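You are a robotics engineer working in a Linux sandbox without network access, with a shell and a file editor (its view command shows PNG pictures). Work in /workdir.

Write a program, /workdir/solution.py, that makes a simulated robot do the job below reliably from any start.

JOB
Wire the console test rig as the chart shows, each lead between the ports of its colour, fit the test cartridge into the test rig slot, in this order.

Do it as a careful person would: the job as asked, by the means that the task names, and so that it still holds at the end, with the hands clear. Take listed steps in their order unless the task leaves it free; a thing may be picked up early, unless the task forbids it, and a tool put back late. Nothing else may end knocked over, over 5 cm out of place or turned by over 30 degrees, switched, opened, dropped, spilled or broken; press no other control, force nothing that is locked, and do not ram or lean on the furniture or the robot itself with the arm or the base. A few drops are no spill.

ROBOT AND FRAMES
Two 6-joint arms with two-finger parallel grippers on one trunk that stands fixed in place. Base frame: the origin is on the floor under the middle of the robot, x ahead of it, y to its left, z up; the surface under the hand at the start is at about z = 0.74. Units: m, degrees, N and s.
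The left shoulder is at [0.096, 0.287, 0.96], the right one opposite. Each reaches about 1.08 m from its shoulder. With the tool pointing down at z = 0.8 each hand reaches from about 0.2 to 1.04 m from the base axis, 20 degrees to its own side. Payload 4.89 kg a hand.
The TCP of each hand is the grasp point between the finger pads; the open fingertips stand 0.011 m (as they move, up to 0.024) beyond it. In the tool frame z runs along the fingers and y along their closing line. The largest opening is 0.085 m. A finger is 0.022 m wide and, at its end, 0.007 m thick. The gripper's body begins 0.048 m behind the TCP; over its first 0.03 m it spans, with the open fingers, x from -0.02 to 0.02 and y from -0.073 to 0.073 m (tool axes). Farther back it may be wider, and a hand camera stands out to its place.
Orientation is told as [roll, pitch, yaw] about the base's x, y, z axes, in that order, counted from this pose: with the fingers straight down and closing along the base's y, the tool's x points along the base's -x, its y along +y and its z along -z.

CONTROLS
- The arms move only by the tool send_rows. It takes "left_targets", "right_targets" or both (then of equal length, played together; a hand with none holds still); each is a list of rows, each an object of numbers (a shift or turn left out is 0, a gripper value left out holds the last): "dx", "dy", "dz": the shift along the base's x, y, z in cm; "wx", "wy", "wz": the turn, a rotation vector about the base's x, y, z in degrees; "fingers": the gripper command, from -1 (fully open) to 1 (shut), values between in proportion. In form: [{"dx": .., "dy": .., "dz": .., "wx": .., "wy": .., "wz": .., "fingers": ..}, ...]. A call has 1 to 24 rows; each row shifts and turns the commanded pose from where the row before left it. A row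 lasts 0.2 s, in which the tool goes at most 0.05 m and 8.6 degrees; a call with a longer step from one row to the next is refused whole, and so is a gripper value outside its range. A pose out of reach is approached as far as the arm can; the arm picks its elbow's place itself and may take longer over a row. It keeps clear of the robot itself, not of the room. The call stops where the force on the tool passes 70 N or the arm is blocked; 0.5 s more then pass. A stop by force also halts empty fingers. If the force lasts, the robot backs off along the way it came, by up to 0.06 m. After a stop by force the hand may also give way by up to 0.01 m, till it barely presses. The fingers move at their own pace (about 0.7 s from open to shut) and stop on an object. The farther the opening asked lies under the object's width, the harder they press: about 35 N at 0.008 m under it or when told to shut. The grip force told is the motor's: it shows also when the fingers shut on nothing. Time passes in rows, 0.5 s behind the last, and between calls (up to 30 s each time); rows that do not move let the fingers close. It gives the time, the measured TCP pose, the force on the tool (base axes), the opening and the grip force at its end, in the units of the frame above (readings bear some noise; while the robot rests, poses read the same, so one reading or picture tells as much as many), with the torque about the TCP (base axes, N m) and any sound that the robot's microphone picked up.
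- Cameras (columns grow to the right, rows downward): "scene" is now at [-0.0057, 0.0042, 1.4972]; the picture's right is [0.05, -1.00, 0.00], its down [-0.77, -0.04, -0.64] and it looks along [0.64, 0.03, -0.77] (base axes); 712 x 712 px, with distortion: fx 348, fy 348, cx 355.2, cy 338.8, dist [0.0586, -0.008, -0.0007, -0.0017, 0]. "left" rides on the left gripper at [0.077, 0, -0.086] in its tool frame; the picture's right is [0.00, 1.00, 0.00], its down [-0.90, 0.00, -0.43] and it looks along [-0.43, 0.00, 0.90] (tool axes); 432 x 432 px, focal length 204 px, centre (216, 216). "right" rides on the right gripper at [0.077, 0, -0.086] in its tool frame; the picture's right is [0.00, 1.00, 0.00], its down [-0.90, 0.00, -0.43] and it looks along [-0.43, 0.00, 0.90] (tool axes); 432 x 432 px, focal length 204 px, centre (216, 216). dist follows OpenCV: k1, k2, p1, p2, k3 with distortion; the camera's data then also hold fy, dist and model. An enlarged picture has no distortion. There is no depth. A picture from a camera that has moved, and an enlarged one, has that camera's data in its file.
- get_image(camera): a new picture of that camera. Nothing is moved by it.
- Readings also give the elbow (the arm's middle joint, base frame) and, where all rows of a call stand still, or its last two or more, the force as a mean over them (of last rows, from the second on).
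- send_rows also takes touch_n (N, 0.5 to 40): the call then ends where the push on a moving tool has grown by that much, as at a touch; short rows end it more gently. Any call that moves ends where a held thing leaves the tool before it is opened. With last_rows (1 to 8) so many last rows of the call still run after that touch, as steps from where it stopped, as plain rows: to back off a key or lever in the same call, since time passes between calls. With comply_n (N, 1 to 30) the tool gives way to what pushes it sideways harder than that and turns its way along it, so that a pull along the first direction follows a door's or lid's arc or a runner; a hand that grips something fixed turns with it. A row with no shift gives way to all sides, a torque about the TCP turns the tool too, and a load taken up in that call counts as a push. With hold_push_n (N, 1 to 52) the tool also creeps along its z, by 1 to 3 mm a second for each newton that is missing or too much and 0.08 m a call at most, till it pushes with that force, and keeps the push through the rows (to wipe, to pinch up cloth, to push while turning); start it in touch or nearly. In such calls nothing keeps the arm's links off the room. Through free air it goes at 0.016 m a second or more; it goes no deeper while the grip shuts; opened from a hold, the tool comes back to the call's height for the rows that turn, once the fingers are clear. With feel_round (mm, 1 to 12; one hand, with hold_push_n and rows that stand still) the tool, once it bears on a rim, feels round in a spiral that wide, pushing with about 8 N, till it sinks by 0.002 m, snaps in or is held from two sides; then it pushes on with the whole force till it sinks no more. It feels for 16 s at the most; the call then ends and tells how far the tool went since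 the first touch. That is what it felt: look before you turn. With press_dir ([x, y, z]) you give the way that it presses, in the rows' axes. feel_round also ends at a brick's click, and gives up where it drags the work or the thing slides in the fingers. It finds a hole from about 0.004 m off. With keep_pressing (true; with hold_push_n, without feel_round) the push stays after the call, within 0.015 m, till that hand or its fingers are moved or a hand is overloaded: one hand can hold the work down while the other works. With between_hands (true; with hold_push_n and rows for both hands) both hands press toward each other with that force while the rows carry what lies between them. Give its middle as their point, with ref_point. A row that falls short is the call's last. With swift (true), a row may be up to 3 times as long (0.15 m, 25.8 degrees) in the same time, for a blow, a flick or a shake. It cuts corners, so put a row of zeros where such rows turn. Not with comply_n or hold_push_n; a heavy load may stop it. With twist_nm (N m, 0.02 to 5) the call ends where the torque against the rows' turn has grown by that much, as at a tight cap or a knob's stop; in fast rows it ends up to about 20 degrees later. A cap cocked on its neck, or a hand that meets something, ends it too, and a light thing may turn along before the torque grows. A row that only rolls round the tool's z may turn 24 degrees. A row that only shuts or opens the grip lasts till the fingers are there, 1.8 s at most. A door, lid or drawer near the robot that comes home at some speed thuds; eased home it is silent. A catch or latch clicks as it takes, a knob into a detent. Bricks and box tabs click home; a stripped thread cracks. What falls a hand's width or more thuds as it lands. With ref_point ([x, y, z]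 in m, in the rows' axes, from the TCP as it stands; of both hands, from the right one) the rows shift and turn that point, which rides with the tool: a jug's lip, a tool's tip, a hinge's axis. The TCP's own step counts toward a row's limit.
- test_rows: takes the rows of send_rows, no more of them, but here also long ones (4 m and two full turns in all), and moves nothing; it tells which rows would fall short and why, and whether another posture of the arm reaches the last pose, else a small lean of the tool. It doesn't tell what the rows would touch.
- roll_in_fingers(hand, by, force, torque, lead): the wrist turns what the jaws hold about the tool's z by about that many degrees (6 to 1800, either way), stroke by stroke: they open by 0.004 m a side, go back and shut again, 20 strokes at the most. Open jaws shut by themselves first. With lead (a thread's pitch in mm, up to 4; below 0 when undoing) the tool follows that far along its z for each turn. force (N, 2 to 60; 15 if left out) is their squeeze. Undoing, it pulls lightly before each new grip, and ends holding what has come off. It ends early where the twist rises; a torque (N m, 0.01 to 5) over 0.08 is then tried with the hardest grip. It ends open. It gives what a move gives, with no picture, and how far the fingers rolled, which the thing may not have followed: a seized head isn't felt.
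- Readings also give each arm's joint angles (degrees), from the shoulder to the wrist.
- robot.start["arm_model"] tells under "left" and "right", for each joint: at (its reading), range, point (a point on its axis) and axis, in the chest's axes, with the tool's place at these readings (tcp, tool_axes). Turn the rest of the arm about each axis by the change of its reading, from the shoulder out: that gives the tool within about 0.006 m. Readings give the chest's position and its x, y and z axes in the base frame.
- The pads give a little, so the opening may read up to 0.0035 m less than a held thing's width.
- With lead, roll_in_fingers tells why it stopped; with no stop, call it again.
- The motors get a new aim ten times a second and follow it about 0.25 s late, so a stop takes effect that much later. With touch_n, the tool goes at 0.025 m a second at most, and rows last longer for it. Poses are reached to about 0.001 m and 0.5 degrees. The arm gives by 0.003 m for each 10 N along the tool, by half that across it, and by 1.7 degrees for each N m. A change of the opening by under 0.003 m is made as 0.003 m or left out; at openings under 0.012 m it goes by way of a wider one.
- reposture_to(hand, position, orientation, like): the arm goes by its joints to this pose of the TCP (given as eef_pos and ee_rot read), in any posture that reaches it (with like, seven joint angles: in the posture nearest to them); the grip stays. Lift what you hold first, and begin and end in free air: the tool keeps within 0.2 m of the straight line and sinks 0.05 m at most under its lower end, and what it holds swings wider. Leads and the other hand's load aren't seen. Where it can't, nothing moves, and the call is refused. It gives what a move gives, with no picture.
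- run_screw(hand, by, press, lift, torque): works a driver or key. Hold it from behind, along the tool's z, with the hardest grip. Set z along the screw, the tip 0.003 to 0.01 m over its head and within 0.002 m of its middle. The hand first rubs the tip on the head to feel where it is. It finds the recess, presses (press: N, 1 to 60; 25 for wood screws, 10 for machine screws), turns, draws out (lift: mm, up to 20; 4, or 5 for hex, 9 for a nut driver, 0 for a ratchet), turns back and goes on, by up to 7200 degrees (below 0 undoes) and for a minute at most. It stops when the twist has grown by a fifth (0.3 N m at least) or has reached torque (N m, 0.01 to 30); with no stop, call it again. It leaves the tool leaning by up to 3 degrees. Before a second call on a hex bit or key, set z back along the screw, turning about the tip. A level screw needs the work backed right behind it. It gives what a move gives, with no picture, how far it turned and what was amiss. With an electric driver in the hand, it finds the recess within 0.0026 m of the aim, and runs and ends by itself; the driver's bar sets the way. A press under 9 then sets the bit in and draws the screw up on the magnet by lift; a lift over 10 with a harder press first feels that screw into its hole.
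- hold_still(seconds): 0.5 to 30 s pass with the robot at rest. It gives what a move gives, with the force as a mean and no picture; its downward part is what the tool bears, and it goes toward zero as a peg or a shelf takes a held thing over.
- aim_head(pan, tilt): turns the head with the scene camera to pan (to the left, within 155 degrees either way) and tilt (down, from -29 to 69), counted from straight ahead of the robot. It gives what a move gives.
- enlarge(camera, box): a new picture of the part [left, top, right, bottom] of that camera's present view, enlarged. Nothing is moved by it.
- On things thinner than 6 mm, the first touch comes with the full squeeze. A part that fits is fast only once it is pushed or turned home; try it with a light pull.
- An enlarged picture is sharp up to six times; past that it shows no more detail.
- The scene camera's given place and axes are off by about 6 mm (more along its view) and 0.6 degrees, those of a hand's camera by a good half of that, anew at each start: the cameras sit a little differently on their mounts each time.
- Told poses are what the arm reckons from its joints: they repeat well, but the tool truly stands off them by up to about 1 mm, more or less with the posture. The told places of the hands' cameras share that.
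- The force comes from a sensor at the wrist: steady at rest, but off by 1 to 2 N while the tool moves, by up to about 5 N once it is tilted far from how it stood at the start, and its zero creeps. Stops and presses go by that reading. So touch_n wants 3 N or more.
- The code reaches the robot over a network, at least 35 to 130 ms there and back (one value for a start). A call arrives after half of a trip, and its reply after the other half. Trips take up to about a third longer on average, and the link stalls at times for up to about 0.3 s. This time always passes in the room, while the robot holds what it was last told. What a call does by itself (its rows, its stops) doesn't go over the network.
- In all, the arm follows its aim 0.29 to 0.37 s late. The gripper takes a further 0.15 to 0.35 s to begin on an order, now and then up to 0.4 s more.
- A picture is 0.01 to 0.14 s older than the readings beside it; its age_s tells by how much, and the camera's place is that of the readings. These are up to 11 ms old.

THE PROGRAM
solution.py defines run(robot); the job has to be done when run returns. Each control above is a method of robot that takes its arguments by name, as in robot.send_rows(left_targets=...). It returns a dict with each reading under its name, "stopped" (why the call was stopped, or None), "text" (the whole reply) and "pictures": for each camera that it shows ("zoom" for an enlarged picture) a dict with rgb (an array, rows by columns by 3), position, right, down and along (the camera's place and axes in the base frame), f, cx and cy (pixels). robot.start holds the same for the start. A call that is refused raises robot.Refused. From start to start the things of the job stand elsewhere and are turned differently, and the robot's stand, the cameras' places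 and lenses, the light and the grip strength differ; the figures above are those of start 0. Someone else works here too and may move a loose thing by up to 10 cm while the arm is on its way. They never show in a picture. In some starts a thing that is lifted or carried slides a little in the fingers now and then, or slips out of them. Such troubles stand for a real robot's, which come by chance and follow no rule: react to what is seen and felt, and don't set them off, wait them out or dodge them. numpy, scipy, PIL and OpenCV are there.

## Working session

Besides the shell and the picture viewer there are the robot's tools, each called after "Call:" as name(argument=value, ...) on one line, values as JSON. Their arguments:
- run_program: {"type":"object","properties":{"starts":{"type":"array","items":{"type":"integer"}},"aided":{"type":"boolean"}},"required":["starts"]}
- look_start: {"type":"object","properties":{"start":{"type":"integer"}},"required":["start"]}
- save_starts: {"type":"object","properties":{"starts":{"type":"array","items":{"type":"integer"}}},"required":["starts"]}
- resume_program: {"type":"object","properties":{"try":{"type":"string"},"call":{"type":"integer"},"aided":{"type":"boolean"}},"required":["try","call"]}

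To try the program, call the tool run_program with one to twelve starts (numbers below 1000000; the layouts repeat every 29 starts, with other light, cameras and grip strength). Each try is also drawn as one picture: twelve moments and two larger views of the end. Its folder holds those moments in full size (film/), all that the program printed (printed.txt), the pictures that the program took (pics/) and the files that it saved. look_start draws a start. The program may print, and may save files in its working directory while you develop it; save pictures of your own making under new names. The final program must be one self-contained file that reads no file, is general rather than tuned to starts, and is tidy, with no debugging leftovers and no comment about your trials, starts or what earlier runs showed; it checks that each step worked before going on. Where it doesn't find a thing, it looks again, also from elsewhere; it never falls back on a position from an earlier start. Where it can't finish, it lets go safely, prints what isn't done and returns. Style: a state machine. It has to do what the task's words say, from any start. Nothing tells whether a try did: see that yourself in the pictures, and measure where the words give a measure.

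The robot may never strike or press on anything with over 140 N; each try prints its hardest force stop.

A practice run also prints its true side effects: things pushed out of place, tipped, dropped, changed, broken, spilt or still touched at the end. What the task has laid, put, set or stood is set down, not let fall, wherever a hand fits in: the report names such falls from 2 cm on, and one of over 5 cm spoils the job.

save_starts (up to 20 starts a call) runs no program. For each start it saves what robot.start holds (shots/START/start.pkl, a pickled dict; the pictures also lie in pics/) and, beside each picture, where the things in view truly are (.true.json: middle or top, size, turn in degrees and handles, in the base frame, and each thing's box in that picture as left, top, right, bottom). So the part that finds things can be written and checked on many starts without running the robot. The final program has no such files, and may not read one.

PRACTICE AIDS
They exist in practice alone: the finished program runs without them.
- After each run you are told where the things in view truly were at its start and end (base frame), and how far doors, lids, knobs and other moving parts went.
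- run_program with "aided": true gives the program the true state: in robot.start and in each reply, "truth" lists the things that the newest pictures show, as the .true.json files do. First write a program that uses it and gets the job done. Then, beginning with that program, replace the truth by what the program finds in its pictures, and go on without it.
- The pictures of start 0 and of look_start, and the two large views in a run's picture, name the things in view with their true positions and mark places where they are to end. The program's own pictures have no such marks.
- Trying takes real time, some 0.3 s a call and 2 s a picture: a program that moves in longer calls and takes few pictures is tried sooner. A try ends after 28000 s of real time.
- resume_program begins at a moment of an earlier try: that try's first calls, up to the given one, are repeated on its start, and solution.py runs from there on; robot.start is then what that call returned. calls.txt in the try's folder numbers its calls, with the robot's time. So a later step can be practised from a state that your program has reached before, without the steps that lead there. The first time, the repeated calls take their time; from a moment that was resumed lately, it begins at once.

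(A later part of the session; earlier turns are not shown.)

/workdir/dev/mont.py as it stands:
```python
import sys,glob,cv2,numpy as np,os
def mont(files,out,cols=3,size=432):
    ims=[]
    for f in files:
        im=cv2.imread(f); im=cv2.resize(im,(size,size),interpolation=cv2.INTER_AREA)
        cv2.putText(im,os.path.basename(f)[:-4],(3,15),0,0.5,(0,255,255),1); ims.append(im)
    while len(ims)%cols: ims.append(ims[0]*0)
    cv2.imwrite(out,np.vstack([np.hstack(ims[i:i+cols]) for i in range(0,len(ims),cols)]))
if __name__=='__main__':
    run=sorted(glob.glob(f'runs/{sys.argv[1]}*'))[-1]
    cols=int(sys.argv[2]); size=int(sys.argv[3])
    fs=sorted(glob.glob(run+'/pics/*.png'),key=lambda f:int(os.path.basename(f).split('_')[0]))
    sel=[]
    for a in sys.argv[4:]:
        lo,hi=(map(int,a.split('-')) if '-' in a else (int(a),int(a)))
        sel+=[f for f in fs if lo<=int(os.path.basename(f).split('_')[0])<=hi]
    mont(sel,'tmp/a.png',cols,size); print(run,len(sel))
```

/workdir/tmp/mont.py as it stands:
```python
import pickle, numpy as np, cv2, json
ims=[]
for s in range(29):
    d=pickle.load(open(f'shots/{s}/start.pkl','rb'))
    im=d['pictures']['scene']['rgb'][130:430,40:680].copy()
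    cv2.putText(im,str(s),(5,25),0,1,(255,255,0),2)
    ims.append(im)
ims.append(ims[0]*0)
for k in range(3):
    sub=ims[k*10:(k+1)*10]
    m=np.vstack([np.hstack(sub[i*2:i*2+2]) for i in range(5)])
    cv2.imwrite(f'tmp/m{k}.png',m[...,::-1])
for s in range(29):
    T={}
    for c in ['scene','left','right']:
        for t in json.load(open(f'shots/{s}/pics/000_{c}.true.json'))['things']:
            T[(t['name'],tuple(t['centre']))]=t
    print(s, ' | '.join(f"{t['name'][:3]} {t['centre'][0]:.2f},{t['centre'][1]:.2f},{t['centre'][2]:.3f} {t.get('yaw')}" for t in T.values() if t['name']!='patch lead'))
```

```bash
cd /workdir; for s in 0 1 2 3 9 11 21 28; do echo "--- $s"; grep -E "pushed|STOP|MOVE|port None|== survey|== unplug|== recover|== give_up|thud" runs/011_start$s/log.txt | cut -c1-150 | awk '{printf "%s | ", $0} END {print ""}' | sed 's/  */ /g' | cut -c1-2600; done
```

```text
--- 0
 0 0.0 == survey | 49 87.7 port None | 55 97.1 pushed True [-0.3 0.4 -0.2] [-0.2 1.1 0. ] | 74 126.8 pushed True [ 1.6 1.8 -0.6] [0. 3.9 0.6] | 92 164.4 port None | 94 166.4 port None | 98 174.2 == survey red left | 147 261.0 port None | 153 270.5 pushed True [ 0.3 0.2 -1.3] [-0.9 0.6 0.9] | 172 299.5 pushed False [-8.9 0.1 -0.6] [-1.2 1.2 0.8] | 194 336.0 pushed True [-0. 1.1 -0.8] [-0.1 3.9 -1.1] | 229 382.5 == give_up yellow right | 
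--- 1
 0 0.0 == survey | 49 81.2 port None | 55 90.2 pushed False [-4.6 -1.1 -0.6] [ 0.4 -2.7 0. ] | 75 127.0 port None | 81 136.3 pushed True [-0.2 -1.1 -0.2] [-0.7 -3.7 0.3] | 100 165.8 pushed True [-0.7 0.3 -0.9] [-2.2 0.9 0.1] | 118 202.0 port None | 120 204.0 port None | 124 211.6 == survey red left | 173 293.7 port None | 175 295.6 port None | 179 303.4 == survey red right | 186 314.3 MOVE left True [-0.5 2.6 1.5] 0.5 Pose(position=array([-0.061 , 0.0197, 0.9328]), yaw=0, pitch=np.float64(45.0)) | 188 317.1 MOVE left True [-1.4 2.3 1.6] 0.7 Pose(position=array([-0.0211, 0.1204, 0.9383]), yaw=-35, pitch=np.float64(30.0)) | 190 321.1 MOVE left True [-1. 2.3 2.1] 0.2 Pose(position=array([-0.0207, 0.1191, 0.9383]), yaw=35, pitch=np.float64(30.0)) | 192 324.3 MOVE left True [-1.6 2.3 1.6] 0.2 Pose(position=array([ 0.0057, -0.0303, 0.9362]), yaw=0, pitch=np.float64(20.0)) | 195 331.0 MOVE left True [-2.4 3.2 2.3] 0.8 Pose(position=array([-0.1814, 0.5509, 1.1228]), yaw=np.float64(1.6167871640397469), pitch=0.0) | 214 359.7 MOVE right True [-3. 0.4 -0.9] 0.5 Pose(position=array([-0.0684, -0.1278, 0.9337]), yaw=0.0, pitch=np.float64(0.0)) | 228 384.5 port None | 234 393.8 pushed True [ 1.1 -0.9 -1.7] [-2.5 -2.6 0. ] | 253 422.0 pushed False [-11.7 0. -0.6] [-2.2 0. -0.4] | 271 450.1 port None | 277 459.0 pushed False [-4.8 -0. -0.5] [ 0.2 -0.2 -1. ] | 299 495.2 pushed True [ 1.3 0.1 -2.6] [-0.2 0.1 -3.9] | 303 504.8 MOVE left True [-2.7 2.6 2.6] 0.7 Pose(position=array([0.2365, 0.5687, 0.9342]), yaw=0.0, pitch=np.float64(0.0)) | 305 507.6 MOVE left True [-2.8 2.6 3.1] 0.9 Pose(position=array([0.2415, 0.5256, 0.8155]), yaw=np.float64(38.09462171125516), pitch=np.float64(10.00 | 307 509.1 MOVE left True [-2.3 2.8 3.3] 0.8 Pose(position=array([0.2417, 0.5248, 0.7795]), yaw=np.float64(38.210050413142376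), pitch=np.float64(10.0 | 317 532.2 port None | 323 541.5 pushed True [-0.2 0.1 -0.8] [-1.4 0.8 -1.5] | 338 563.9 port None | 340 565.9 port None | 344 573.5 == survey yellow left | 357 583.1 == survey yellow | 357 583.1 == give_up yellow | 
--- 2
 0 0.0 == survey | 49 83.2 port None | 51 85.1 port None | 55 92.4 == survey white right | 66 112.0 MOVE left True [-1.7 -2.1 1.6] 0.3 Pose(position=array([-0.0206, 0.1201, 0.9382]), yaw=35, pitch=np.float64(30.0)) | 68 115.0 MOVE left True [-2.1 -2.6 1.1] 0.4 Pose(position=array([ 0.0063, -0.0296, 0.936 ]), yaw=0, pitch=np.float64(20.0)) | 71 122.0 MOVE left True [-1.4 -2. 2. ] 0.6 Pose(position=array([-0.2833, 0.5153, 1.1208]), yaw=np.float64(0.14628658394417804), pitch=0.0) | 108 181.9 pushed True [ 0.9 0.1 -0.6] [-2.4 0. -0.7] | 123 202.9 port None | 129 211.2 pushed False [-5.4 0.2 -0.3] [-0.9 0.6 -0.6] | 147 238.1 port None | 153 246.8 pushed True [ 0.5 0.5 -0.4] [-2. -0.2 -0.3] | 157 257.2 MOVE left True [-2.3 -2.5 2.5] 0.6 Pose(position=array([0.0154, 0.5981, 0.9338]), yaw=0.0, pitch=np.float64(0.0)) | 159 259.2 MOVE left True [-2.3 -1.8 2.6] 0.5 Pose(position=array([-0.008 , 0.5512, 0.8155]), yaw=np.float64(1.9899133632875134), pitch=np.float64(1 | 161 260.5 MOVE left True [-1.9 -2.1 2.4] 0.3 Pose(position=array([-0.0081, 0.5515, 0.7795]), yaw=np.float64(2.063924755723633), pitch=np.float64(10 | 171 284.5 port None | 173 286.3 port None | 177 293.4 == survey red left | 203 338.0 == survey red right | 210 349.5 MOVE left True [ 2.3 -1.8 1. ] 0.4 Pose(position=array([-0.0604, 0.0204, 0.9328]), yaw=0, pitch=np.float64(45.0)) | 214 356.2 MOVE left True [ 1.8 -2.3 1.5] 0.2 Pose(position=array([-0.0206, 0.1201, 0.9382]), yaw=35, pitch=np.float64(30.0)) | 220 370.4 MOVE right True [ 2.2 -1.5 2.1] 0.4 Pose(position=array([-0.0042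, 0.0154, 0.9738]), yaw=0.0, pitch=np.float64(25.0)) | 222 372.1 MOVE right True [ 2.4 -1.8 1.6] 0.4 Pose(position=array([-0.0606, 0.0204, 0.9326]), yaw=0, pitch=np.float64(45.0)) | 228 383.1 MOVE right True [ 2. -0.8 2.2] 0.4 Pose(position=array([0.006 , 0.0704, 0.9359]), yaw=0, pitch=np.float64(20.0)) | 229 383.1 == survey red right | 229 383.1 == give_up red right | 230 388.4 MOVE right True [ 2.7 -1.1 1.6] 0.4 Pose(position=array([-0.2812, -0.5848, 1.12 ]), yaw=np.float64(0.17854609108372702), pitch=0.0) | 
--- 3
 0 0.0 == survey | 53 88.3 pushed True [ 1.1 0.8 -1.4] [-2.3 0.4 0.9] | 72 116.8 pushed False [-3.4 -0.2 -0.5] [-0.4 -0.5 0.4] | 90 144.5 port None | 96 153.0 pushed False [-4.2 -0.5 -0.8] [-0.7 -0.9 0.9] | 118 187.3 pushed False [-4.9 -0.1 -1.2] [ 0.9 -0.4 -1.2] | 136 214.9 port None | 142 223.7 pushed False [-2.7 -0.6 -1.5] [-0.8 -1.5 -0.3] | 164 258.8 pushed False [-0.3 0.1 -1.2] [1.9 0.3 1.4] | 186 293.5 pushed True [ 0.8 -0.3 -0.4] [ 7.5 -0.5 0.2] | 188 296.8 MOVE right True [-3.2 -0.5 -0. ] 0.3 Pose(position=array([-0.0306, -0.0703, 0.8509]), yaw=np.float64(-2.6645352591003757e-15), pitch=np.flo | 189 300.6 MOVE right True [-3.5 0.2 0.1] 0.4 Pose(position=array([-0.2109, -0.4899, 1.1199]), yaw=np.float64(-1.3588077224545065), pitch=0.0) | 204 331.4 port None | 206 333.2 port None | 210 340.8 == survey red left | 212 345.9 MOVE right True [-3.2 -0. -0.2] 0.3 Pose(position=array([-0.2109, -0.4899, 1.1199]), yaw=np.float64(-1.3588077224545065), pitch=0.0) | 227 371.9 MOVE right True [-3.7 0.8 -0.1] 0.3 Pose(position=array([-0.003 , 0.0153, 0.9741]), yaw=0.0, pitch=np.float64(25.0)) | 229 373.4 MOVE right True [-3.6 0.4 0.5] 0.4 Pose(position=array([-0.0595, 0.0203, 0.9333]), yaw=0, pitch=np.float64(45.0)) | 231 376.2 MOVE right True [-3.8 0. -0.6] 0.4 Pose(position=array([-0.0198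, -0.0795, 0.9385]), yaw=35, pitch=np.float64(30.0)) | 233 380.3 MOVE right True [-4. 0.4 0.3] 0.4 Pose(position=array([-0.0194, -0.08 , 0.9385]), yaw=-35, pitch=np.float64(30.0)) | 235 383.2 MOVE right True [-4.3 0.7 0.1] 0.3 Pose(position=array([0.0073, 0.0703, 0.936 ]), yaw=0, pitch=np.float64(20.0)) | 238 389.5 MOVE right True [-4.6 0.8 0.3] 0.4 Pose(position=array([-0.2111, -0.4903, 1.1225]), yaw=np.float64(-1.4685251890002542), pitch=0.0) | 245 394.6 MOVE right True [-4. 0.8 0.1] 0.4 Pose(position=array([-0.1272, -0.1338, 0.9335]), yaw=0.0, pitch=np.float64(0.0)) | 247 398.1 MOVE right True [-4.2 0.1 0.1] 0.1 Pose(position=array([-0.1374, -0.1141, 0.8155]), yaw=np.float64(-78.02353526023302), pitch=np.float64( | 249 399.4 MOVE right True [-3.8 0.1 -0.2] 0.2 Pose(position=array([-0.1365, -0.1144, 0.7795]), yaw=np.float64(-78.01311850436761), pitch=np.float64( | 263 427.0 pushed True [ 0.8 0.7 -0.7] [-2.5 -0.5 -0.2] | 278 448.1 port None | 284 456.7 pushed False [-5.4 0.7 0.6] [-0.5 -0.2 -0.1] | 302 484.5 port None | 308 492.8 pushed False [-7.5 0.1 0.2] [-5. -0.5 2.5] | 326 520.3 port None | 332 528.6 pushed False [-6.6 0.5 -0.5] [-1.8 -0.4 -0.1] | 350 556.3 port None | 356 565.3 pushed False [-3.6 -1. 1.1] [-2.7 -3.1 2.4] | 374 593.3 port None | 380 601.6 pushed False [-
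--- 9
 0 0.0 == survey | 51 83.5 port None | 57 93.4 pushed True [ 0.2 -0.6 -0.8] [-1.3 0.7 -2.1] | 70 107.1 == unplug blue right | 81 133.1 port None | 87 142.8 pushed True [-1.4 -0.5 0.1] [-1.3 0.6 -1.9] | 102 165.6 port None | 104 167.7 port None | 108 175.4 == survey blue right | 155 247.0 port None | 157 249.0 port None | 161 257.0 == survey blue right | 208 328.2 port None | 210 330.2 port None | 214 338.1 == survey blue right | 219 346.1 MOVE left True [-3.1 -1.1 1.4] 0.5 Pose(position=array([-0.0039, 0.0159, 0.9742]), yaw=0.0, pitch=np.float64(25.0)) | 230 364.5 MOVE left True [-3.2 -1.3 1. ] 0.7 Pose(position=array([-0.2351, 0.5838, 1.1198]), yaw=np.float64(5.932759304976874), pitch=0.0) | 261 407.9 port None | 263 409.9 port None | 267 417.8 == survey blue right | 267 417.8 == give_up blue right | 
--- 11
 0 0.0 == survey | 49 75.9 port None | 51 77.8 port None | 55 85.0 == survey white right | 104 161.6 port None | 110 169.8 pushed False [-2.6 0.5 -1.3] [-0.6 -0.5 -4.4] | 134 212.4 pushed False [-4.7 0.8 0.4] [-3.7 2.1 -0.6] | 154 248.4 port None | 160 256.4 pushed True [-0.7 0.7 0.1] [ 2.3 0.3 -3.1] | 179 283.7 pushed True [ 0.4 0.1 -1.1] [-1.4 -0.3 -1.3] | 200 323.4 pushed True [ 0.2 -0. -0.9] [-1.8 0.7 -0.5] | 204 328.6 == unplug red left | 219 358.8 pushed True [ 0.4 -0.5 -0.8] [-2.4 0.5 -0.9] | 234 379.4 port None | 240 388.1 pushed True [ 1.5 0. -1.1] [-3.1 1. -0.4] | 257 420.7 port None | 263 429.2 pushed True [ 0.9 -0.1 -0.5] [-2.2 0.9 -2.1] | 282 457.7 pushed True [ 0. 0. -0.8] [-1.4 -0.2 -0.9] | 349 559.6 port None | 355 568.0 pushed False [-3.6 0.4 -1.5] [-2.3 0. -5.3] | 375 603.8 port None | 381 611.6 pushed False [-5.7 -0.2 0.5] [-2.8 0.1 0.1] | 401 647.1 port None | 407 654.9 pushed False [-7.2 0. 0.1] [-2.5 -0.2 -1.6] | 431 697.6 pushed True [-1.3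 0.2 1.1] [-4.6 0.2 0.4] | 450 725.3 pushed True [-0.4 -0.2 -0.4] [-1.4 -0.4 -2.8] | 468 756.1 port None | 469 757.9 MOVE right True [ 1.4 -6.7 -4.1] 1.7 Pose(position=array([-0.065 , -0.1245, 0.835 ]), yaw=0.0, pitch=np.float64(14.642996555900275)) | 470 757.9 port None | 474 765.0 == survey blue right | 487 773.6 == survey blue | 500 779.9 == survey blue | 500 779.9 == give_up blue | 
--- 21
 0 0.0 == survey | 53 86.0 pushed True [ 0.5 -1.4 -0.6] [-2. -2.4 0.3] | 68 107.4 port None | 74 116.3 pushed True [ 1.8 0.9 -2.1] [ 0.8 1. -5.2] | 92 151.6 port None | 94 153.4 port None | 98 160.7 == survey red left | 151 249.0 pushed True [ 1. -0.8 -1.2] [-1.9 -2.1 -0.7] | 166 270.4 port None | 172 279.0 pushed False [-2.1 0.3 -0.8] [-1.8 -0.9 -0.9] | 190 307.0 port None | 196 315.9 pushed True [ 1.8 0.4 -1.4] [-0.9 -0.2 -1.5] | 216 351.6 port None | 222 360.0 pushed False [-4.8 0.9 -0.6] [-1.2 2.5 -1.6] | 225 366.0 STOP stopped in row 1 (left hand): the force on the tool passed its limit at 70 N (the readings are from after the stop); the commanded pose | 242 396.5 port None | 244 398.4 port None | 248 405.9 == survey black left | 258 416.9 == survey black left | 268 428.2 == survey black left | 268 428.2 == give_up black left | 269 432.1 MOVE left True [-1.9 1. 2.2] 0.7 Pose(position=array([-0.1336, 0.6334, 1.12 ]), yaw=np.float64(-1.6513352956210352), pitch=0.0) | 
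--- 28
 0 0.0 == survey | 49 84.2 port None | 51 86.0 port None | 55 93.4 == survey white right | 80 137.0 MOVE right True [-2.4 0.1 -1.9] 0.4 Pose(position=array([0.0056, 0.0702, 0.9352]), yaw=0, pitch=np.float64(20.0)) | 104 174.2 port None | 110 183.3 pushed True [ 2.9 0.9 -1.2] [ 0.1 0.7 -1.6] | 129 211.2 pushed False [-5.4 -0.3 -2.1] [ 1.5 -0.4 -4.2] | 151 245.7 pushed True [-0.9 0.1 0.7] [-0.2 -0.1 0.6] | 172 285.2 pushed True [ 1.1 -0.3 -1. ] [-0.8 -0.4 -1.1] | 187 306.4 port None | 193 315.0 pushed False [-0.8 0.5 -1.1] [-0.2 1.1 -0.9] | 211 342.6 port None | 217 351.0 pushed True [ 0.1 0.1 -0.4] [2.2 0.4 0.1] | 238 387.9 port None | 244 396.8 pushed True [ 2.5 0.3 -0.9] [ 1.5 0.2 -2.2] | 259 417.0 port None | 261 418.9 port None | 265 426.2 == survey yellow left | 278 435.3 == survey yellow | 291 442.1 == survey yellow | 291 442.1 == give_up yellow | 
```

```bash
cd /workdir; python3 dev/mont.py 011_start11 4 400 47-52 102-106 128-131 153-157
```

```text
runs/011_start11 7
```

View /workdir/tmp/a.png

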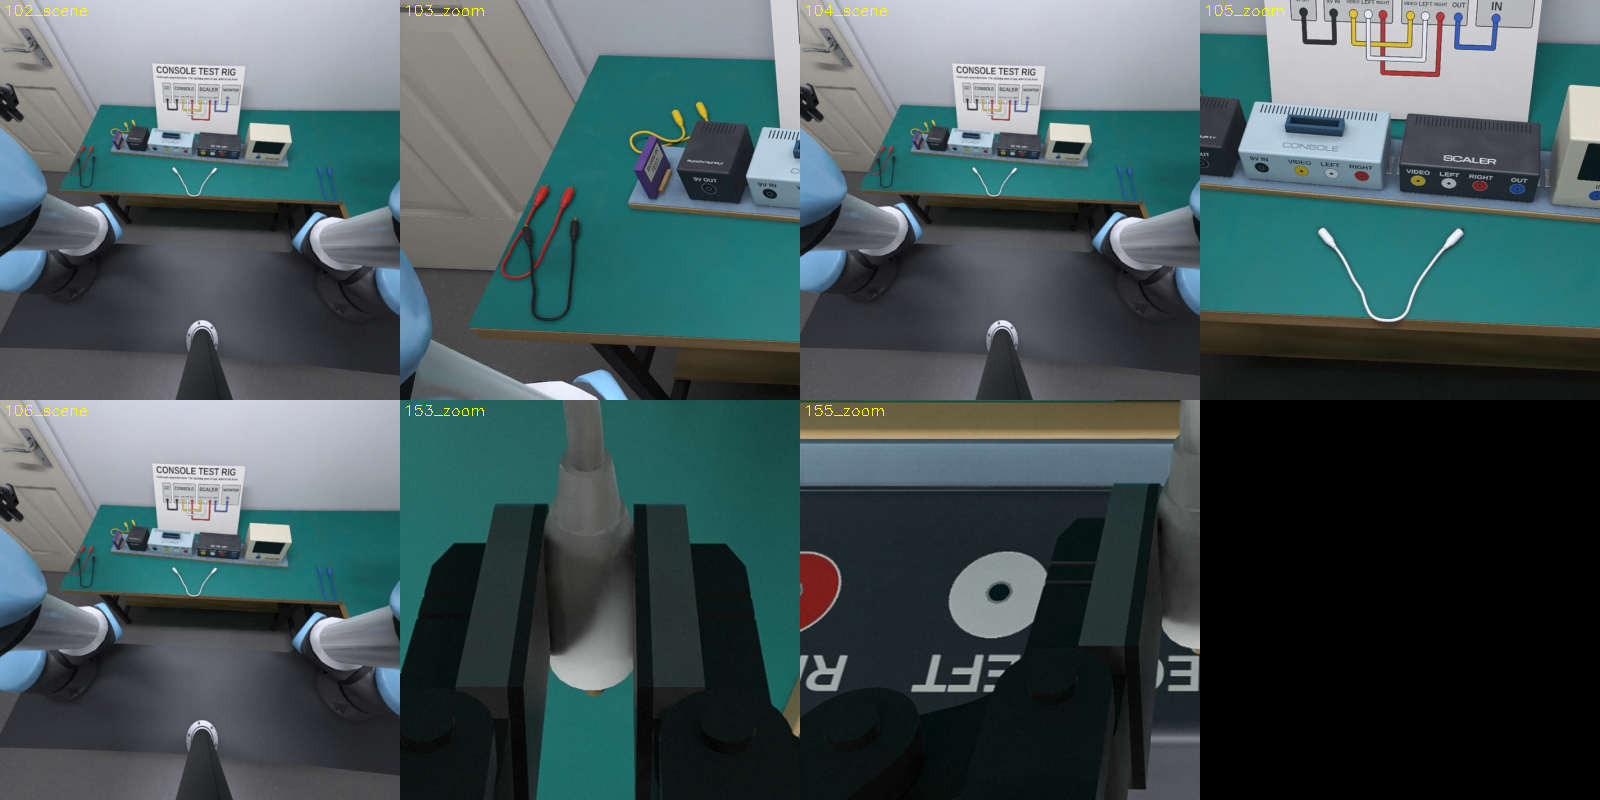

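```bash
cd /workdir; for s in 0 1 2 3 9 11 21 28; do echo "--- $s"; grep -E "gripped|inhand|pushed| port \[" runs/011_start$s/log.txt | awk '/gripped/{g=$0} /inhand/{i=$0} / port \[/{p=$0} /pushed/{print g; print "      " i; print "      " p " " $0}' | sed 's/  */ /g; s/room [0-9]* //' | cut -c1-170 | head -36; done | head -230
```

```text
--- 0
 42 70.0 gripped err[ 0.5 -0.3 -0.2] dyaw -0.5 truepitch 0 off [0. 0.1 0.4] w 0.0125 hold [-14.7 0. 22.8] 9.9
 47 84.5 inhand moved [-0.3 -1. 0.1] p 0.3 (0.5) 1.0 0.56 err[0.4 0.3 0.2] dyaw -0.7 truepitch 0 w 0.0125 port 0.1016 -1
 51 89.9 port [ 0.1 -0.7 0. ] 55 97.1 pushed True [-0.3 0.4 -0.2] [-0.2 1.1 0. ]
 65 112.5 gripped err[ 0.4 -0.8 -0.2] dyaw -0.1 truepitch 0 off [-0. 0.7 0.7] w 0.012 hold [-15.2 0. 23.2] 10.0
 68 116.0 inhand moved [0.3 0.5 0.2] p 0.3 (0.2) 0.9 0.5 err[ 0.2 -0.2 0.1] dyaw -0.3 truepitch 0 w 0.012 port -0.0717 1.0
 70 119.3 port [-0.1 0.1 0. ] 74 126.8 pushed True [ 1.6 1.8 -0.6] [0. 3.9 0.6]
140 244.6 gripped err[27.1 0. -0.4] dyaw 179.8 truepitch 2 off [0. 1.1 0.2] w 0.012 hold [-15.5 0. 22.8] 10.2
 145 257.7 inhand moved [-1. -0.7 -0. ] p 0.1 (-0.0) 1.0 0.88 err[27.1 -0.1 -0.9] dyaw -179.8 truepitch 2 w 0.0125 port 0.0564 -1
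 149 263.1 port [ 0.9 -0. 0. ] 153 270.5 pushed True [ 0.3 0.2 -1.3] [-0.9 0.6 0.9]
163 286.6 gripped err[-0.5 0.2 1.2] dyaw -0.2 truepitch 0 off [0.4 0.3 0.3] w 0.012 hold [-14.8 0. 23.9] 10.0
 166 289.6 inhand moved [-0.6 0.6 0.1] p 0.2 (0.2) 1.0 0.96 err[-1.2 2.2 1.1] dyaw 7.3 truepitch -5 w 0.012 port -0.1168 1.0
 168 292.9 port [-0.5 0.1 0. ] 172 299.5 pushed False [-8.9 0.1 -0.6] [-1.2 1.2 0.8]
185 322.2 gripped err[-0.5 -0.2 0.1] dyaw 0.1 truepitch 0 off [0.2 0.8 0.4] w 0.012 hold [-15.1 0. 23. ] 10.3
 188 325.4 inhand moved [-0.3 1.1 -0. ] p -0.2 (-0.2) 1.0 0.96 err[-0.6 0.2 0.1] dyaw -0.4 truepitch 0 w 0.012 port -0.1168 1.0
 190 328.7 port [0. 0.1 0. ] 194 336.0 pushed True [-0. 1.1 -0.8] [-0.1 3.9 -1.1]
--- 1
 42 63.5 gripped err[0.7 1.2 1.5] dyaw 0.3 truepitch 0 off [-0.4 -0.2 -1.1] w 0.0124 hold [-15.5 0. 20.9] 16.4
 47 78.0 inhand moved [-0.9 -0.9 0.2] p 0.5 (-5.9) 1.0 0.65 err[-0.2 -1.1 1.7] dyaw 0.6 truepitch 1 w 0.0124 port 0.1016 -1
 51 83.2 port [-0.1 -0.3 0. ] 55 90.2 pushed False [-4.6 -1.1 -0.6] [ 0.4 -2.7 0. ]
 68 110.9 gripped err[0.8 1.4 1.1] dyaw 0.3 truepitch 0 off [ 0.2 0.6 -0.9] w 0.0124 hold [-15. 0. 21.6] 10.1
 73 123.8 inhand moved [-0.6 -1. 0.1] p 0.4 (0.6) 1.0 0.4 err[ 1.1 -0.8 1.6] dyaw 1.2 truepitch -1 w 0.0124 port 0.1016 -1
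 77 129.0 port [ 0.3 -0.3 0. ] 81 136.3 pushed True [-0.2 -1.1 -0.2] [-0.7 -3.7 0.3]
 91 152.5 gripped err[26.4 2.1 0.8] dyaw 173.6 truepitch 7 off [ 0.4 0.3 -1. ] w 0.012 hold [-15.5 0. 20.8] 10.2
 94 155.4 inhand moved [ 0.5 0.5 -0. ] p -0.1 (-0.0) 1.0 0.4 err[27.2 2.2 0.5] dyaw 176.2 truepitch 5 w 0.012 port -0.0717 1.0
 96 158.6 port [-0.2 -0. 0. ] 100 165.8 pushed True [-0.7 0.3 -0.9] [-2.2 0.9 0.1]
221 368.6 gripped err[27.2 -0.9 -3.2] dyaw -171.2 truepitch 7 off [0.5 0.2 1.7] w 0.012 hold [-14.2 0. 25.1] 9.7
 226 381.4 inhand moved [ 1.3 -0.8 0.4] p 0.9 (1.1) 1.0 0.85 err[28.3 -2. -2.7] dyaw -176.0 truepitch 3 w 0.0124 port 0.0564 -1
 230 386.4 port [-0.4 -0.3 0. ] 234 393.8 pushed True [ 1.1 -0.9 -1.7] [-2.5 -2.6 0. ]
244 409.5 gripped err[26.1 0.4 -0.1] dyaw -179.4 truepitch 0 off [-0.1 0.5 1.8] w 0.012 hold [-14.7 0. 26.3] 9.9
 247 412.4 inhand moved [-1.4 0.2 0. ] p 0.2 (0.2) 1.0 0.88 err[24.1 2.3 0.2] dyaw 174.3 truepitch -8 w 0.012 port -0.1168 1.0
 249 415.6 port [-0.2 0.3 0. ] 253 422.0 pushed False [-11.7 0. -0.6] [-2.2 0. -0.4]
266 444.1 gripped err[27.7 0.7 -2.4] dyaw -179.8 truepitch 0 off [0. 0.3 1.7] w 0.012 hold [-13.8 0. 28.2] 10.1
 269 446.9 inhand moved [-0.6 0.4 0.2] p 0.5 (0.4) 1.0 0.94 err[26.1 -0.2 -2.2] dyaw -174.4 truepitch -8 w 0.012 port -0.1168 1.0
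 273 452.1 port [0.2 0.3 0. ] 277 459.0 pushed False [-4.8 -0. -0.5] [ 0.2 -0.2 -1. ]
290 481.5 gripped err[27.5 0.5 -2.5] dyaw -179.6 truepitch 0 off [-0.8 0.3 1.8] w 0.0124 hold [-14.4 0. 27.7] 10.1
 293 484.7 inhand moved [0.6 0.4 0.3] p 0.6 (0.6) 1.0 0.96 err[27.4 -1.7 -2.6] dyaw -169.4 truepitch -5 w 0.0124 port -0.1168 1.0
 295 487.9 port [ 0.1 -0.4 0. ] 299 495.2 pushed True [ 1.3 0.1 -2.6] [-0.2 0.1 -3.9]
310 513.9 gripped err[-0.5 -0.9 -2.8] dyaw 0.6 truepitch 0 off [ 0.3 -0.1 3.2] w 0.0124 hold [-14. 0. 25.6] 10.1
 315 529.0 inhand moved [-0.1 0.2 0.1] p 0.2 (0.2) 0.9 0.83 err[-0.1 -0.4 -3.1] dyaw -0.2 truepitch 1 w 0.0124 port -0.0267 1
 319 534.2 port [-0.1 -0.1 0. ] 323 541.5 pushed True [-0.2 0.1 -0.8] [-1.4 0.8 -1.5]
--- 2
 97 158.9 gripped err[ 1. -0.3 1.3] dyaw 0.4 truepitch 0 off [-0.1 0. -0.7] w 0.0123 hold [-15. 0. 21.7] 9.9
 102 171.6 inhand moved [-0.2 -0.5 0.1] p 0.2 (0.3) 1.0 0.56 err[ 0.6 -0.2 1.2] dyaw 0.3 truepitch 1 w 0.0123 port 0.1016 -1
 104 174.8 port [-0.1 -0.4 0. ] 108 181.9 pushed True [ 0.9 0.1 -0.6] [-2.4 0. -0.7]
118 196.8 gripped err[26.9 1. 1.9] dyaw 177.2 truepitch 7 off [-0.5 0.7 -0.7] w 0.0123 hold [-16.2 0. 18.7] 11.9
 121 199.8 inhand moved [-0.5 -0.1 -0.2] p -0.5 (-2.5) 0.9 0.6 err[26.2 1.3 1.8] dyaw 176.2 truepitch 7 w 0.0123 port -0.0717 1.0
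 125 204.7 port [0.2 0.4 0. ] 129 211.2 pushed False [-5.4 0.2 -0.3] [-0.9 0.6 -0.6]
142 232.0 gripped err[26.7 3.9 1.6] dyaw 162.6 truepitch 7 off [-0.4 -0. -0.7] w 0.0123 hold [-15.7 0. 21.3] 9.9
 145 235.0 inhand moved [ 0.2 -0. -0.1] p -0.2 (-0.1) 0.8 0.52 err[28.2 1. 1. ] dyaw 175.2 truepitch 2 w 0.0123 port -0.0717 1.0
 149 239.8 port [0.1 0.1 0. ] 153 246.8 pushed True [ 0.5 0.5 -0.4] [-2. -0.2 -0.3]
--- 3
 42 64.3 gripped err[-0.7 0.2 0.2] dyaw -0.5 truepitch 0 off [ 0.2 0.3 -0.2] w 0.0123 hold [-14.5 0. 22.2] 14.2
 47 78.1 inhand moved [1.3 0.5 0.2] p 0.7 (-3.2) 1.0 0.58 err[0.2 0.8 0. ] dyaw 1.1 truepitch 0 w 0.0123 port 0.1016 -1
 49 81.2 port [ 0.7 -0. 0. ] 53 88.3 pushed True [ 1.1 0.8 -1.4] [-2.3 0.4 0.9]
 63 103.8 gripped err[-0.8 -1.1 1.4] dyaw -0.2 truepitch 0 off [ 0.5 0.4 -0.3] w 0.012 hold [-15.2 0. 21. ] 16.2
 66 107.0 inhand moved [-0.3 -1.3 0. ] p -0.2 (-6.2) 1.0 0.33 err[-0.4 -1.3 1.7] dyaw 0.5 truepitch 0 w 0.012 port -0.0717 1.0
 68 110.1 port [-0.5 -0. 0. ] 72 116.8 pushed False [-3.4 -0.2 -0.5] [-0.4 -0.5 0.4]
 85 137.8 gripped err[-1.2 -1.3 0.5] dyaw -0.2 truepitch 0 off [-0.2 0.5 -0.2] w 0.012 hold [-15.2 0. 22.1] 17.4
 88 141.1 inhand moved [ 0.4 -1.3 0. ] p -0.0 (-7.1) 1.0 0.31 err[-0.2 -1.3 0.4] dyaw 0.5 truepitch 0 w 0.012 port -0.0717 1.0
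 92 146.4 port [0.5 0.3 0. ] 96 153.0 pushed False [-4.2 -0.5 -0.8] [-0.7 -0.9 0.9]
109 174.3 gripped err[-1.2 -1.6 0.4] dyaw -0.1 truepitch 0 off [ 0. 0.2 -0.1] w 0.012 hold [-15. 0. 22.1] 20.5
 112 177.6 inhand moved [-0. -1.3 0.1] p -0.1 (-10.6) 0.9 0.31 err[-0.7 -1.3 0.6] dyaw -0.6 truepitch 0 w 0.012 port -0.0717 1.0
 114 180.7 port [-0.6 -0.2 0. ] 118 187.3 pushed False [-4.9 -0.1 -1.2] [ 0.9 -0.4 -1.2]
131 208.6 gripped err[-0.9 -0.9 -0. ] dyaw 0.1 truepitch 0 off [-0.4 0.5 -0.3] w 0.0123 hold [-15.5 0. 22.4] 17.4
 134 211.8 inhand moved [ 1. -1.1 0. ] p 0.1 (-7.2) 0.9 0.35 err[ 0.4 -1. -0.3] dyaw -0.3 truepitch 0 w 0.0123 port -0.0717 1.0
 138 216.8 port [0.2 0.4 0. ] 142 223.7 pushed False [-2.7 -0.6 -1.5] [-0.8 -1.5 -0.3]
155 245.5 gripped err[-0.3 -1. 0.2] dyaw -0.2 truepitch 0 off [ 0.1 -0. -0.3] w 0.012 hold [-14.7 0. 22.2] 16.7
 158 248.8 inhand moved [ 1.1 -1.2 0.1] p 0.2 (-6.5) 1.0 0.33 err[ 0.3 -1.3 0.6] dyaw 0.7 truepitch -1 w 0.012 port -0.0717 1.0
 160 251.9 port [-0.1 -0.8 0. ] 164 258.8 pushed False [-0.3 0.1 -1.2] [1.9 0.3 1.4]
177 280.3 gripped err[-0.5 -0.7 -0.4] dyaw 0.4 truepitch 0 off [-0.2 -0.2 0. ] w 0.0123 hold [-14.5 0. 23.1] 19.4
 180 283.6 inhand moved [ 0.1 -1.4 0.1] p -0.0 (-9.2) 0.9 0.29 err[ 0.2 -1.3 -0.3] dyaw -0.1 truepitch 0 w 0.0123 port -0.0717 1.0
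 182 286.7 port [0.1 0.3 0. ] 186 293.5 pushed True [ 0.8 -0.3 -0.4] [ 7.5 -0.5 0.2]
252 403.9 gripped err[-0.1 -0.7 -2.5] dyaw 0.5 truepitch 0 off [-0.1 -0. 2.3] w 0.012 hold [-14.4 0. 24.7] 9.8
 257 416.7 inhand moved [-0.9 0.6 0. ] p 0.2 (0.3) 1.0 0.79 err[-1.1 0.5 -2.4] dyaw -0.2 truepitch 0 w 0.0123 port 0.0564 -1
 259 419.8 port [ 0.2 -0. 0. ] 263 427.0 pushed True [ 0.8 0.7 -0.7] [-2.5 -0.5 -0.2]
273 442.0 gripped err[ 1. -1.2 -2.6] dyaw 0.2 truepitch -2 off [0.1 0.4 2.4] w 0.0123 hold [-13.3 0. 29.8] 10.0
 276 445.1 inhand moved [ 0.5 -0.9 0.3] p 0.6 (0.5) 1.0 0.62 err[ 0.7 -0. -2.5] dyaw 5.2 truepitch -15 w 0.0123 port -0.1168 1.0
 280 450.0 port [-0.3 0.4 0. ] 284 456.7 pushed False [-5.4 0.7 0.6] [-0.5 -0.2 -0.1]
297 477.9 gripped err[-0.4 -0.2 -2.2] dyaw 4.0 truepitch -7 off [0.2 0. 2.3] w 0.012 hold [-13.9 0. 26.2] 10.1
 300 481.4 inhand moved [ 0.5 -1. 0.4] p 0.9 (0.7) 1.0 0.83 err[-0.4 -0.5 -2.1] dyaw 4.9 truepitch -8 w 0.012 port -0.1168 1.0
 304 486.4 port [-0.2 0. 0. ] 308 492.8 pushed False [-7.5 0.1 0.2] [-5. -0.5 2.5]
321 513.6 gripped err[-1. 0.2 -2.8] dyaw 4.6 truepitch -7 off [0.8 0. 2.3] w 0.012 hold [-13.4 0. 26.6] 9.8
 324 517.2 inhand moved [ 1.1 -1.1 0.4] p 0.7 (0.7) 1.0 0.67 err[ 0.3 0.6 -2.4] dyaw 7.6 truepitch -11 w 0.012 port -0.1168 1.0
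 328 522.2 port [-0.1 0. 0. ] 332 528.6 pushed False [-6.6 0.5 -0.5] [-1.8 -0.4 -0.1]
345 549.6 gripped err[-0.2 0.2 -2.1] dyaw 5.6 truepitch -10 off [-0.1 -0.1 2.3] w 0.012 hold [-14.4 0. 24.7] 9.9
 348 553.1 inhand moved [ 0.1 -1.3 0.3] p 0.7 (0.9) 1.0 0.83 err[ 0.4 -0.8 -1.9] dyaw 4.0 truepitch -8 w 0.012 port -0.1168 1.0
 352 558.6 port [ 0.4 -0.1 0. ] 356 565.3 pushed False [-3.6 -1. 1.1] [-2.7 -3.1 2.4]
--- 9
 44 66.6 gripped err[ 1.4 -0.4 0.4] dyaw 0.4 truepitch 0 off [-0.1 -0.1 0.4] w 0.0123 hold [-14.5 0. 25. ] 14.9
 49 80.3 inhand moved [-0.6 -1.1 0.1] p 0.2 (-4.8) 1.0 0.94 err[ 1.3 -1.8 0.5] dyaw -0.8 truepitch -5 w 0.0123 port -0.1707 -1
 53 85.5 port [ 0.2 -0. 0. ] 57 93.4 pushed True [ 0.2 -0.6 -0.8] [-1.3 0.7 -2.1]
 44 66.6 gripped err[ 1.4 -0.4 0.4] dyaw 0.4 truepitch 0 off [-0.1 -0.1 0.4] w 0.0123 hold [-14.5 0. 25. ] 14.9
 79 129.6 inhand moved [-1.3 -0.9 0. ] p -0.1 (-5.0) 1.0 0.94 err[-1. -1. 0.9] dyaw -0.7 truepitch -4 w 0.012 port -0.1707 -1
 83 135.1 port [ 0.1 -0.1 0. ] 87 142.8 pushed True [-1.4 -0.5 0.1] [-1.3 0.6 -1.9]
--- 11
 97 146.2 gripped err[-0.2 -1.2 -0.4] dyaw -0.5 truepitch -3 off [ 0. -0.4 0.4] w 0.0124 hold [-14.8 0. 22.9] 19.9
 102 158.5 inhand moved [ 1.3 0.1 -0. ] p 0.3 (-9.2) 1.0 0.6 err[ 0.8 0.2 -0.7] dyaw 0.3 truepitch -3 w 0.0124 port -0.0717 1
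 106 163.4 port [0.2 0.5 0. ] 110 169.8 pushed False [-2.6 0.5 -1.3] [-0.6 -0.5 -4.4]
123 190.1 gripped err[ 0.5 -1. 0.8] dyaw -1.1 truepitch -7 off [ 0.3 -0.3 0.3] w 0.0124 hold [-14.4 0. 21.4] 19.9
 128 203.2 inhand moved [-0.4 -0.1 -0. ] p -0.1 (-9.7) 1.0 0.67 err[-0. -0.4 0.6] dyaw -0.6 truepitch -3 w 0.012 port -0.0717 1
 130 206.2 port [-0. -0.6 0. ] 134 212.4 pushed False [-4.7 0.8 0.4] [-3.7 2.1 -0.6]
147 232.2 gripped err[ 0.4 -0.6 0.4] dyaw -1.4 truepitch -7 off [-0.3 0.3 0.5] w 0.012 hold [-15.2 0. 22. ] 20.0
 152 245.4 inhand moved [-0.2 0.4 -0.1] p -0.1 (-9.8) 1.0 0.58 err[ 0.9 -0.7 0.5] dyaw -0.7 truepitch -5 w 0.012 port -0.0717 1
 156 250.1 port [0.3 0.7 0. ] 160 256.4 pushed True [-0.7 0.7 0.1] [ 2.3 0.3 -3.1]
170 271.4 gripped err[26.6 -1.6 -0.2] dyaw -175.2 truepitch 7 off [ 0. -0.6 0.5] w 0.0124 hold [-15.6 0. 21.7] 10.3
 173 274.1 inhand moved [ 1.1 -0.6 0. ] p -0.0 (-0.2) 0.9 0.62 err[27.9 -0.9 0.1] dyaw -176.8 truepitch 4 w 0.012 port 0.1016 -1.0
 175 277.1 port [-0. -0.4 0. ] 179 283.7 pushed True [ 0.4 0.1 -1.1] [-1.4 -0.3 -1.3]
189 298.8 gripped err[ 0.8 -1. -0.2] dyaw -0.0 truepitch 0 off [-0.4 0.3 0.2] w 0.0124 hold [-15.2 0. 22.7] 9.9
 194 313.8 inhand moved [-0.4 -0.6 -0.2] p -0.5 (-0.3) 1.0 0.88 err[ 0.3 -0.4 -1.2] dyaw -0.3 truepitch 1 w 0.0124 port 0.0564 -1
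 196 316.8 port [-0.3 0.2 0. ] 200 323.4 pushed True [ 0.2 -0. -0.9] [-1.8 0.7 -0.5]
189 298.8 gripped err[ 0.8 -1. -0.2] dyaw -0.0 truepitch 0 off [-0.4 0.3 0.2] w 0.0124 hold [-15.2 0. 22.7] 9.9
 213 349.2 inhand moved [-0.2 -1. -0.1] p -0.3 (-0.3) 1.0 0.94 err[ 0.5 -0.2 -0.7] dyaw 0.3 truepitch 0 w 0.0124 port 0.0564 -1
 215 352.2 port [ 0.3 -0.1 0. ] 219 358.8 pushed True [ 0.4 -0.5 -0.8] [-2.4 0.5 -0.9]
229 373.4 gripped err[28.1 0.3 0.1] dyaw 177.7 truepitch 7 off [0. 0.4 0.5] w 0.0124 hold [-15.6 0. 23.1] 9.6
 232 376.4 inhand moved [ 0.5 -0.4 0.2] p 0.5 (0.4) 1.0 0.9 err[28.3 0.2 -0.3] dyaw -180.0 truepitch 1 w 0.0124 port -0.1168 1.0
 236 381.2 port [-0.5 0.1 0. ] 240 388.1 pushed True [ 1.5 0. -1.1] [-3.1 1. -0.4]
250 403.2 gripped err[-0.3 -0.8 -0.2] dyaw -0.1 truepitch 0 off [-0. 0.2 0.3] w 0.0124 hold [-14.7 0. 22.7] 9.9
 255 417.7 inhand moved [ 1.4 -0.3 0.3] p 0.4 (0.7) 0.9 0.88 err[ 1.4 -0.6 -0.3] dyaw -0.5 truepitch 1 w 0.0124 port -0.0267 1
 259 422.4 port [0.6 0.1 0. ] 263 429.2 pushed True [ 0.9 -0.1 -0.5] [-2.2 0.9 -2.1]
273 445.0 gripped err[-0.6 0.3 -0.2] dyaw 0.4 truepitch 0 off [-0.2 0.3 0.4] w 0.012 hold [-14.4 0. 22.7] 9.9
 276 448.1 inhand moved [ 0.7 -0.7 0.2] p 0.2 (0.4) 0.9 0.92 err[ 0.4 -0.7 -0.2] dyaw -0.3 truepitch 1 w 0.012 port 0.1466 -1.0
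 278 451.1 port [ 0.2 -0.4 0. ] 282 457.7 pushed True [ 0. 0. -0.8] [-1.4 -0.2 -0.9]
342 544.3 gripped err[ 0.7 -0.3 0.8] dyaw -0.1 truepitch 0 off [-0.2 1. 3.2] w 0.0124 hold [-15.2 0. 24.8] 13.2
 347 556.6 inhand moved [-0.3 -0.4 0.2] p 0.6 (-2.4) 0.8 0.67 err[ 0. -1. 0.8] dyaw -0.9 truepitch 0 w 0.0124 port 0.2066 1
 351 561.4 port [ 0.1 -0.4 0. ] 355 568.0 pushed False [-3.6 0.4 -1.5] [-2.3 0. -5.3]
368 587.7 gripped err[ 1. -0. 1.1] dyaw -0.6 truepitch -5 off [-0.1 -0.4 0.7] w 0.012 hold [-14.6 0. 22. ] 18.9
 373 600.8 inhand moved [-0.7 -0.4 0.2] p 0.4 (-8.3) 0.9 0.79 err[-0.3 -1.3 0.9] dyaw -2.4 truepitch -5 w 0.012 port 0.2066 1
 377 605.6 port [0.4 0.5 0. ] 381 611.6 pushed False [-5.7 -0.2 0.5] [-2.8 0.1 0.1]
394 631.0 gripped err[-0.1 -0.7 1.7] dyaw -1.4 truepitch -6 off [-0.1 0.4 0.4] w 0.0124 hold [-15.3 0. 21.4] 21.4
 399 644.1 inhand moved [-0.9 -0.4 0.2] p 0.3 (-11.0) 0.8 0.85 err[-0.8 -0.7 1.4] dyaw -2.3 truepitch -4 w 0.012 port 0.2066 1
 403 648.8 port [-0.2 -0.1 0. ] 407 654.9 pushed False [-7.2 0. 0.1] [-2.5 -0.2 -1.6]
--- 21
 42 62.1 gripped err[ 1.4 0.6 -0.7] dyaw 0.2 truepitch 0 off [0. 0.1 1.4] w 0.0124 hold [-14.5 0. 23.9] 10.0
 47 76.1 inhand moved [-0.1 -1.1 0.1] p 0.1 (0.0) 1.0 0.58 err[ 1.5 -1. -0.8] dyaw 0.5 truepitch 0 w 0.0124 port 0.1016 -1
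 49 79.2 port [0.2 0.1 0. ] 53 86.0 pushed True [ 0.5 -1.4 -0.6] [-2. -2.4 0.3]
 63 101.3 gripped err[26.9 1.5 -0.8] dyaw 177.5 truepitch 6 off [0.8 0.3 1.1] w 0.0124 hold [-14.2 0. 26.5] 10.2
 66 104.3 inhand moved [1.3 0.6 0.1] p 0.2 (-0.2) 1.0 0.67 err[27.5 0.3 -0.4] dyaw -178.0 truepitch -7 w 0.0124 port -0.0717 1.0
 70 109.2 port [ 0.1 -0.2 0. ] 74 116.3 pushed True [ 1.8 0.9 -2.1] [ 0.8 1. -5.2]
140 225.8 gripped err[-0.1 0.8 -0.3] dyaw 0.3 truepitch 0 off [-0.2 0.2 0.7] w 0.0124 hold [-14.8 0. 23.1] 10.1
 145 238.8 inhand moved [ 0.6 -0.8 0.2] p 0.4 (0.3) 1.0 0.83 err[ 1.5 -0.1 -1. ] dyaw -0.7 truepitch 1 w 0.0124 port 0.0564 -1
 147 242.0 port [0.4 0.2 0. ] 151 249.0 pushed True [ 1. -0.8 -1.2] [-1.9 -2.1 -0.7]
161 263.9 gripped err[ 1.4 0.6 -1.5] dyaw -0.3 truepitch 0 off [ 0.3 -0. 1. ] w 0.0121 hold [-13.7 0. 26.9] 10.1
 164 267.3 inhand moved [0.9 0.3 0.3] p 0.7 (0.9) 1.0 1.0 err[ 2.6 0.9 -2.2] dyaw 3.1 truepitch -6 w 0.0121 port -0.1168 1.0
 168 272.2 port [-0.8 0.3 0. ] 172 279.0 pushed False [-2.1 0.3 -0.8] [-1.8 -0.9 -0.9]
185 300.6 gripped err[ 0.7 1.5 -0.8] dyaw 1.8 truepitch -2 off [-0.2 0.5 1.2] w 0.0121 hold [-15. 0. 23.6] 9.9
 188 304.0 inhand moved [0.2 0.4 0.1] p 0.2 (0.2) 1.0 0.94 err[ 1.2 1. -0.9] dyaw 1.3 truepitch -2 w 0.0121 port -0.1168 1.0
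 192 308.9 port [-0.4 -0.2 0. ] 196 315.9 pushed True [ 1.8 0.4 -1.4] [-0.9 -0.2 -1.5]
209 335.9 gripped err[-0.4 -1.1 -0.8] dyaw 0.2 truepitch 1 off [-0.1 0.2 2.6] w 0.0124 hold [-14.6 0. 23.5] 11.8
 214 348.5 inhand moved [-0.8 0.5 0.1] p 0.2 (-1.2) 1.0 0.9 err[-1.7 0.7 -0.5] dyaw -0.4 truepitch 3 w 0.0124 port 0.2066 1
 218 353.4 port [-1.5 0. 0. ] 222 360.0 pushed False [-4.8 0.9 -0.6] [-1.2 2.5 -1.6]
--- 28
 97 158.6 gripped err[ 0.6 -1.1 -0.6] dyaw 0.1 truepitch -4 off [-0.3 -0. 0.8] w 0.0124 hold [-14.9 0. 23.2] 10.0
 102 171.1 inhand moved [1.9 0.2 0.3] p 0.5 (0.9) 1.0 0.71 err[ 2.3 0.1 -0.4] dyaw 0.7 truepitch -3 w 0.0124 port -0.0717 1
 106 176.1 port [0.7 0.2 0. ] 110 183.3 pushed True [ 2.9 0.9 -1.2] [ 0.1 0.7 -1.6]
120 198.8 gripped err[25.8 -2. 0.3] dyaw -175.2 truepitch 6 off [ 0.2 -0.6 0.9] w 0.012 hold [-15.7 0. 20.3] 12.9
 123 201.7 inhand moved [ 0.3 -1. 0. ] p 0.0 (-2.9) 0.9 0.58 err[26.6 -1.8 -0.4] dyaw -175.2 truepitch 6 w 0.012 port 0.1016 -1.0
 125 204.8 port [-0. -0.1 0. ] 129 211.2 pushed False [-5.4 -0.3 -2.1] [ 1.5 -0.4 -4.2]
142 232.9 gripped err[26.2 -4. 0.1] dyaw -165.0 truepitch 4 off [0.1 0.3 0.6] w 0.012 hold [-14.8 0. 21. ] 9.9
 145 235.7 inhand moved [ 0.3 -0.8 0. ] p 0.1 (0.1) 1.0 0.71 err[26.1 -3.1 0.8] dyaw -169.1 truepitch 3 w 0.012 port 0.1016 -1.0
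 147 238.8 port [-0. -0.3 0. ] 151 245.7 pushed True [-0.9 0.1 0.7] [-0.2 -0.1 0.6]
161 259.8 gripped err[ 0.6 -0.9 -0.5] dyaw 0.4 truepitch 0 off [ 0.2 -0.5 0.7] w 0.0124 hold [-14.6 0. 23. ] 9.6
 166 275.1 inhand moved [ 0.7 -1. -0.1] p -0.4 (0.0) 1.0 0.92 err[ 1.2 -1.3 -0.5] dyaw -0.4 truepitch 0 w 0.0124 port 0.0564 -1
 168 278.2 port [0.5 0.4 0. ] 172 285.2 pushed True [ 1.1 -0.3 -1. ] [-0.8 -0.4 -1.1]
182 300.2 gripped err[27.8 1.3 -0.5] dyaw 175.1 truepitch 5 off [0.2 0.7 0.8] w 0.0124 hold [-15.7 0. 21.5] 9.9
 185 303.2 inhand moved [ 0.7 -0.3 0.1] p 0.3 (0.6) 1.0 0.85 err[28.1 1.6 -0.3] dyaw 174.4 truepitch 5 w 0.0124 port -0.1168 1.0
 189 308.2 port [0.1 0.1 0. ] 193 315.0 pushed False [-0.8 0.5 -1.1] [-0.2 1.1 -0.9]
206 336.3 gripped err[26.3 5.6 0.2] dyaw 154.3 truepitch 7 off [-0.6 0.1 0.9] w 0.012 hold [-15.5 0. 21.9] 10.1
 209 339.5 inhand moved [-0.1 -0.2 0.1] p 0.3 (0.4) 1.0 0.9 err[26.9 3.5 0.5] dyaw 166.3 truepitch 3 w 0.012 port -0.1168 1.0
 213 344.4 port [-0.5 0.2 0. ] 217 351.0 pushed True [ 0.1 0.1 -0.4] [2.2 0.4 0.1]
231 369.9 gripped err[ 0.2 -1.3 -0.5] dyaw -0.7 truepitch 0 off [-0.3 0.1 0.7] w 0.0124 hold [-13.5 0. 29.6] 25.1
 236 384.8 inhand moved [ 1.8 -0.2 0.2] p 1.3 (-13.9) 1.0 0.88 err[ 1.8 -0.2 -1.1] dyaw -1.9 truepitch -14 w 0.0124 port -0.0267 1
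 240 389.7 port [ 0.4 -0. 0. ] 244 396.8 pushed True [ 2.5 0.3 -0.9] [ 1.5 0.2 -2.2]
```

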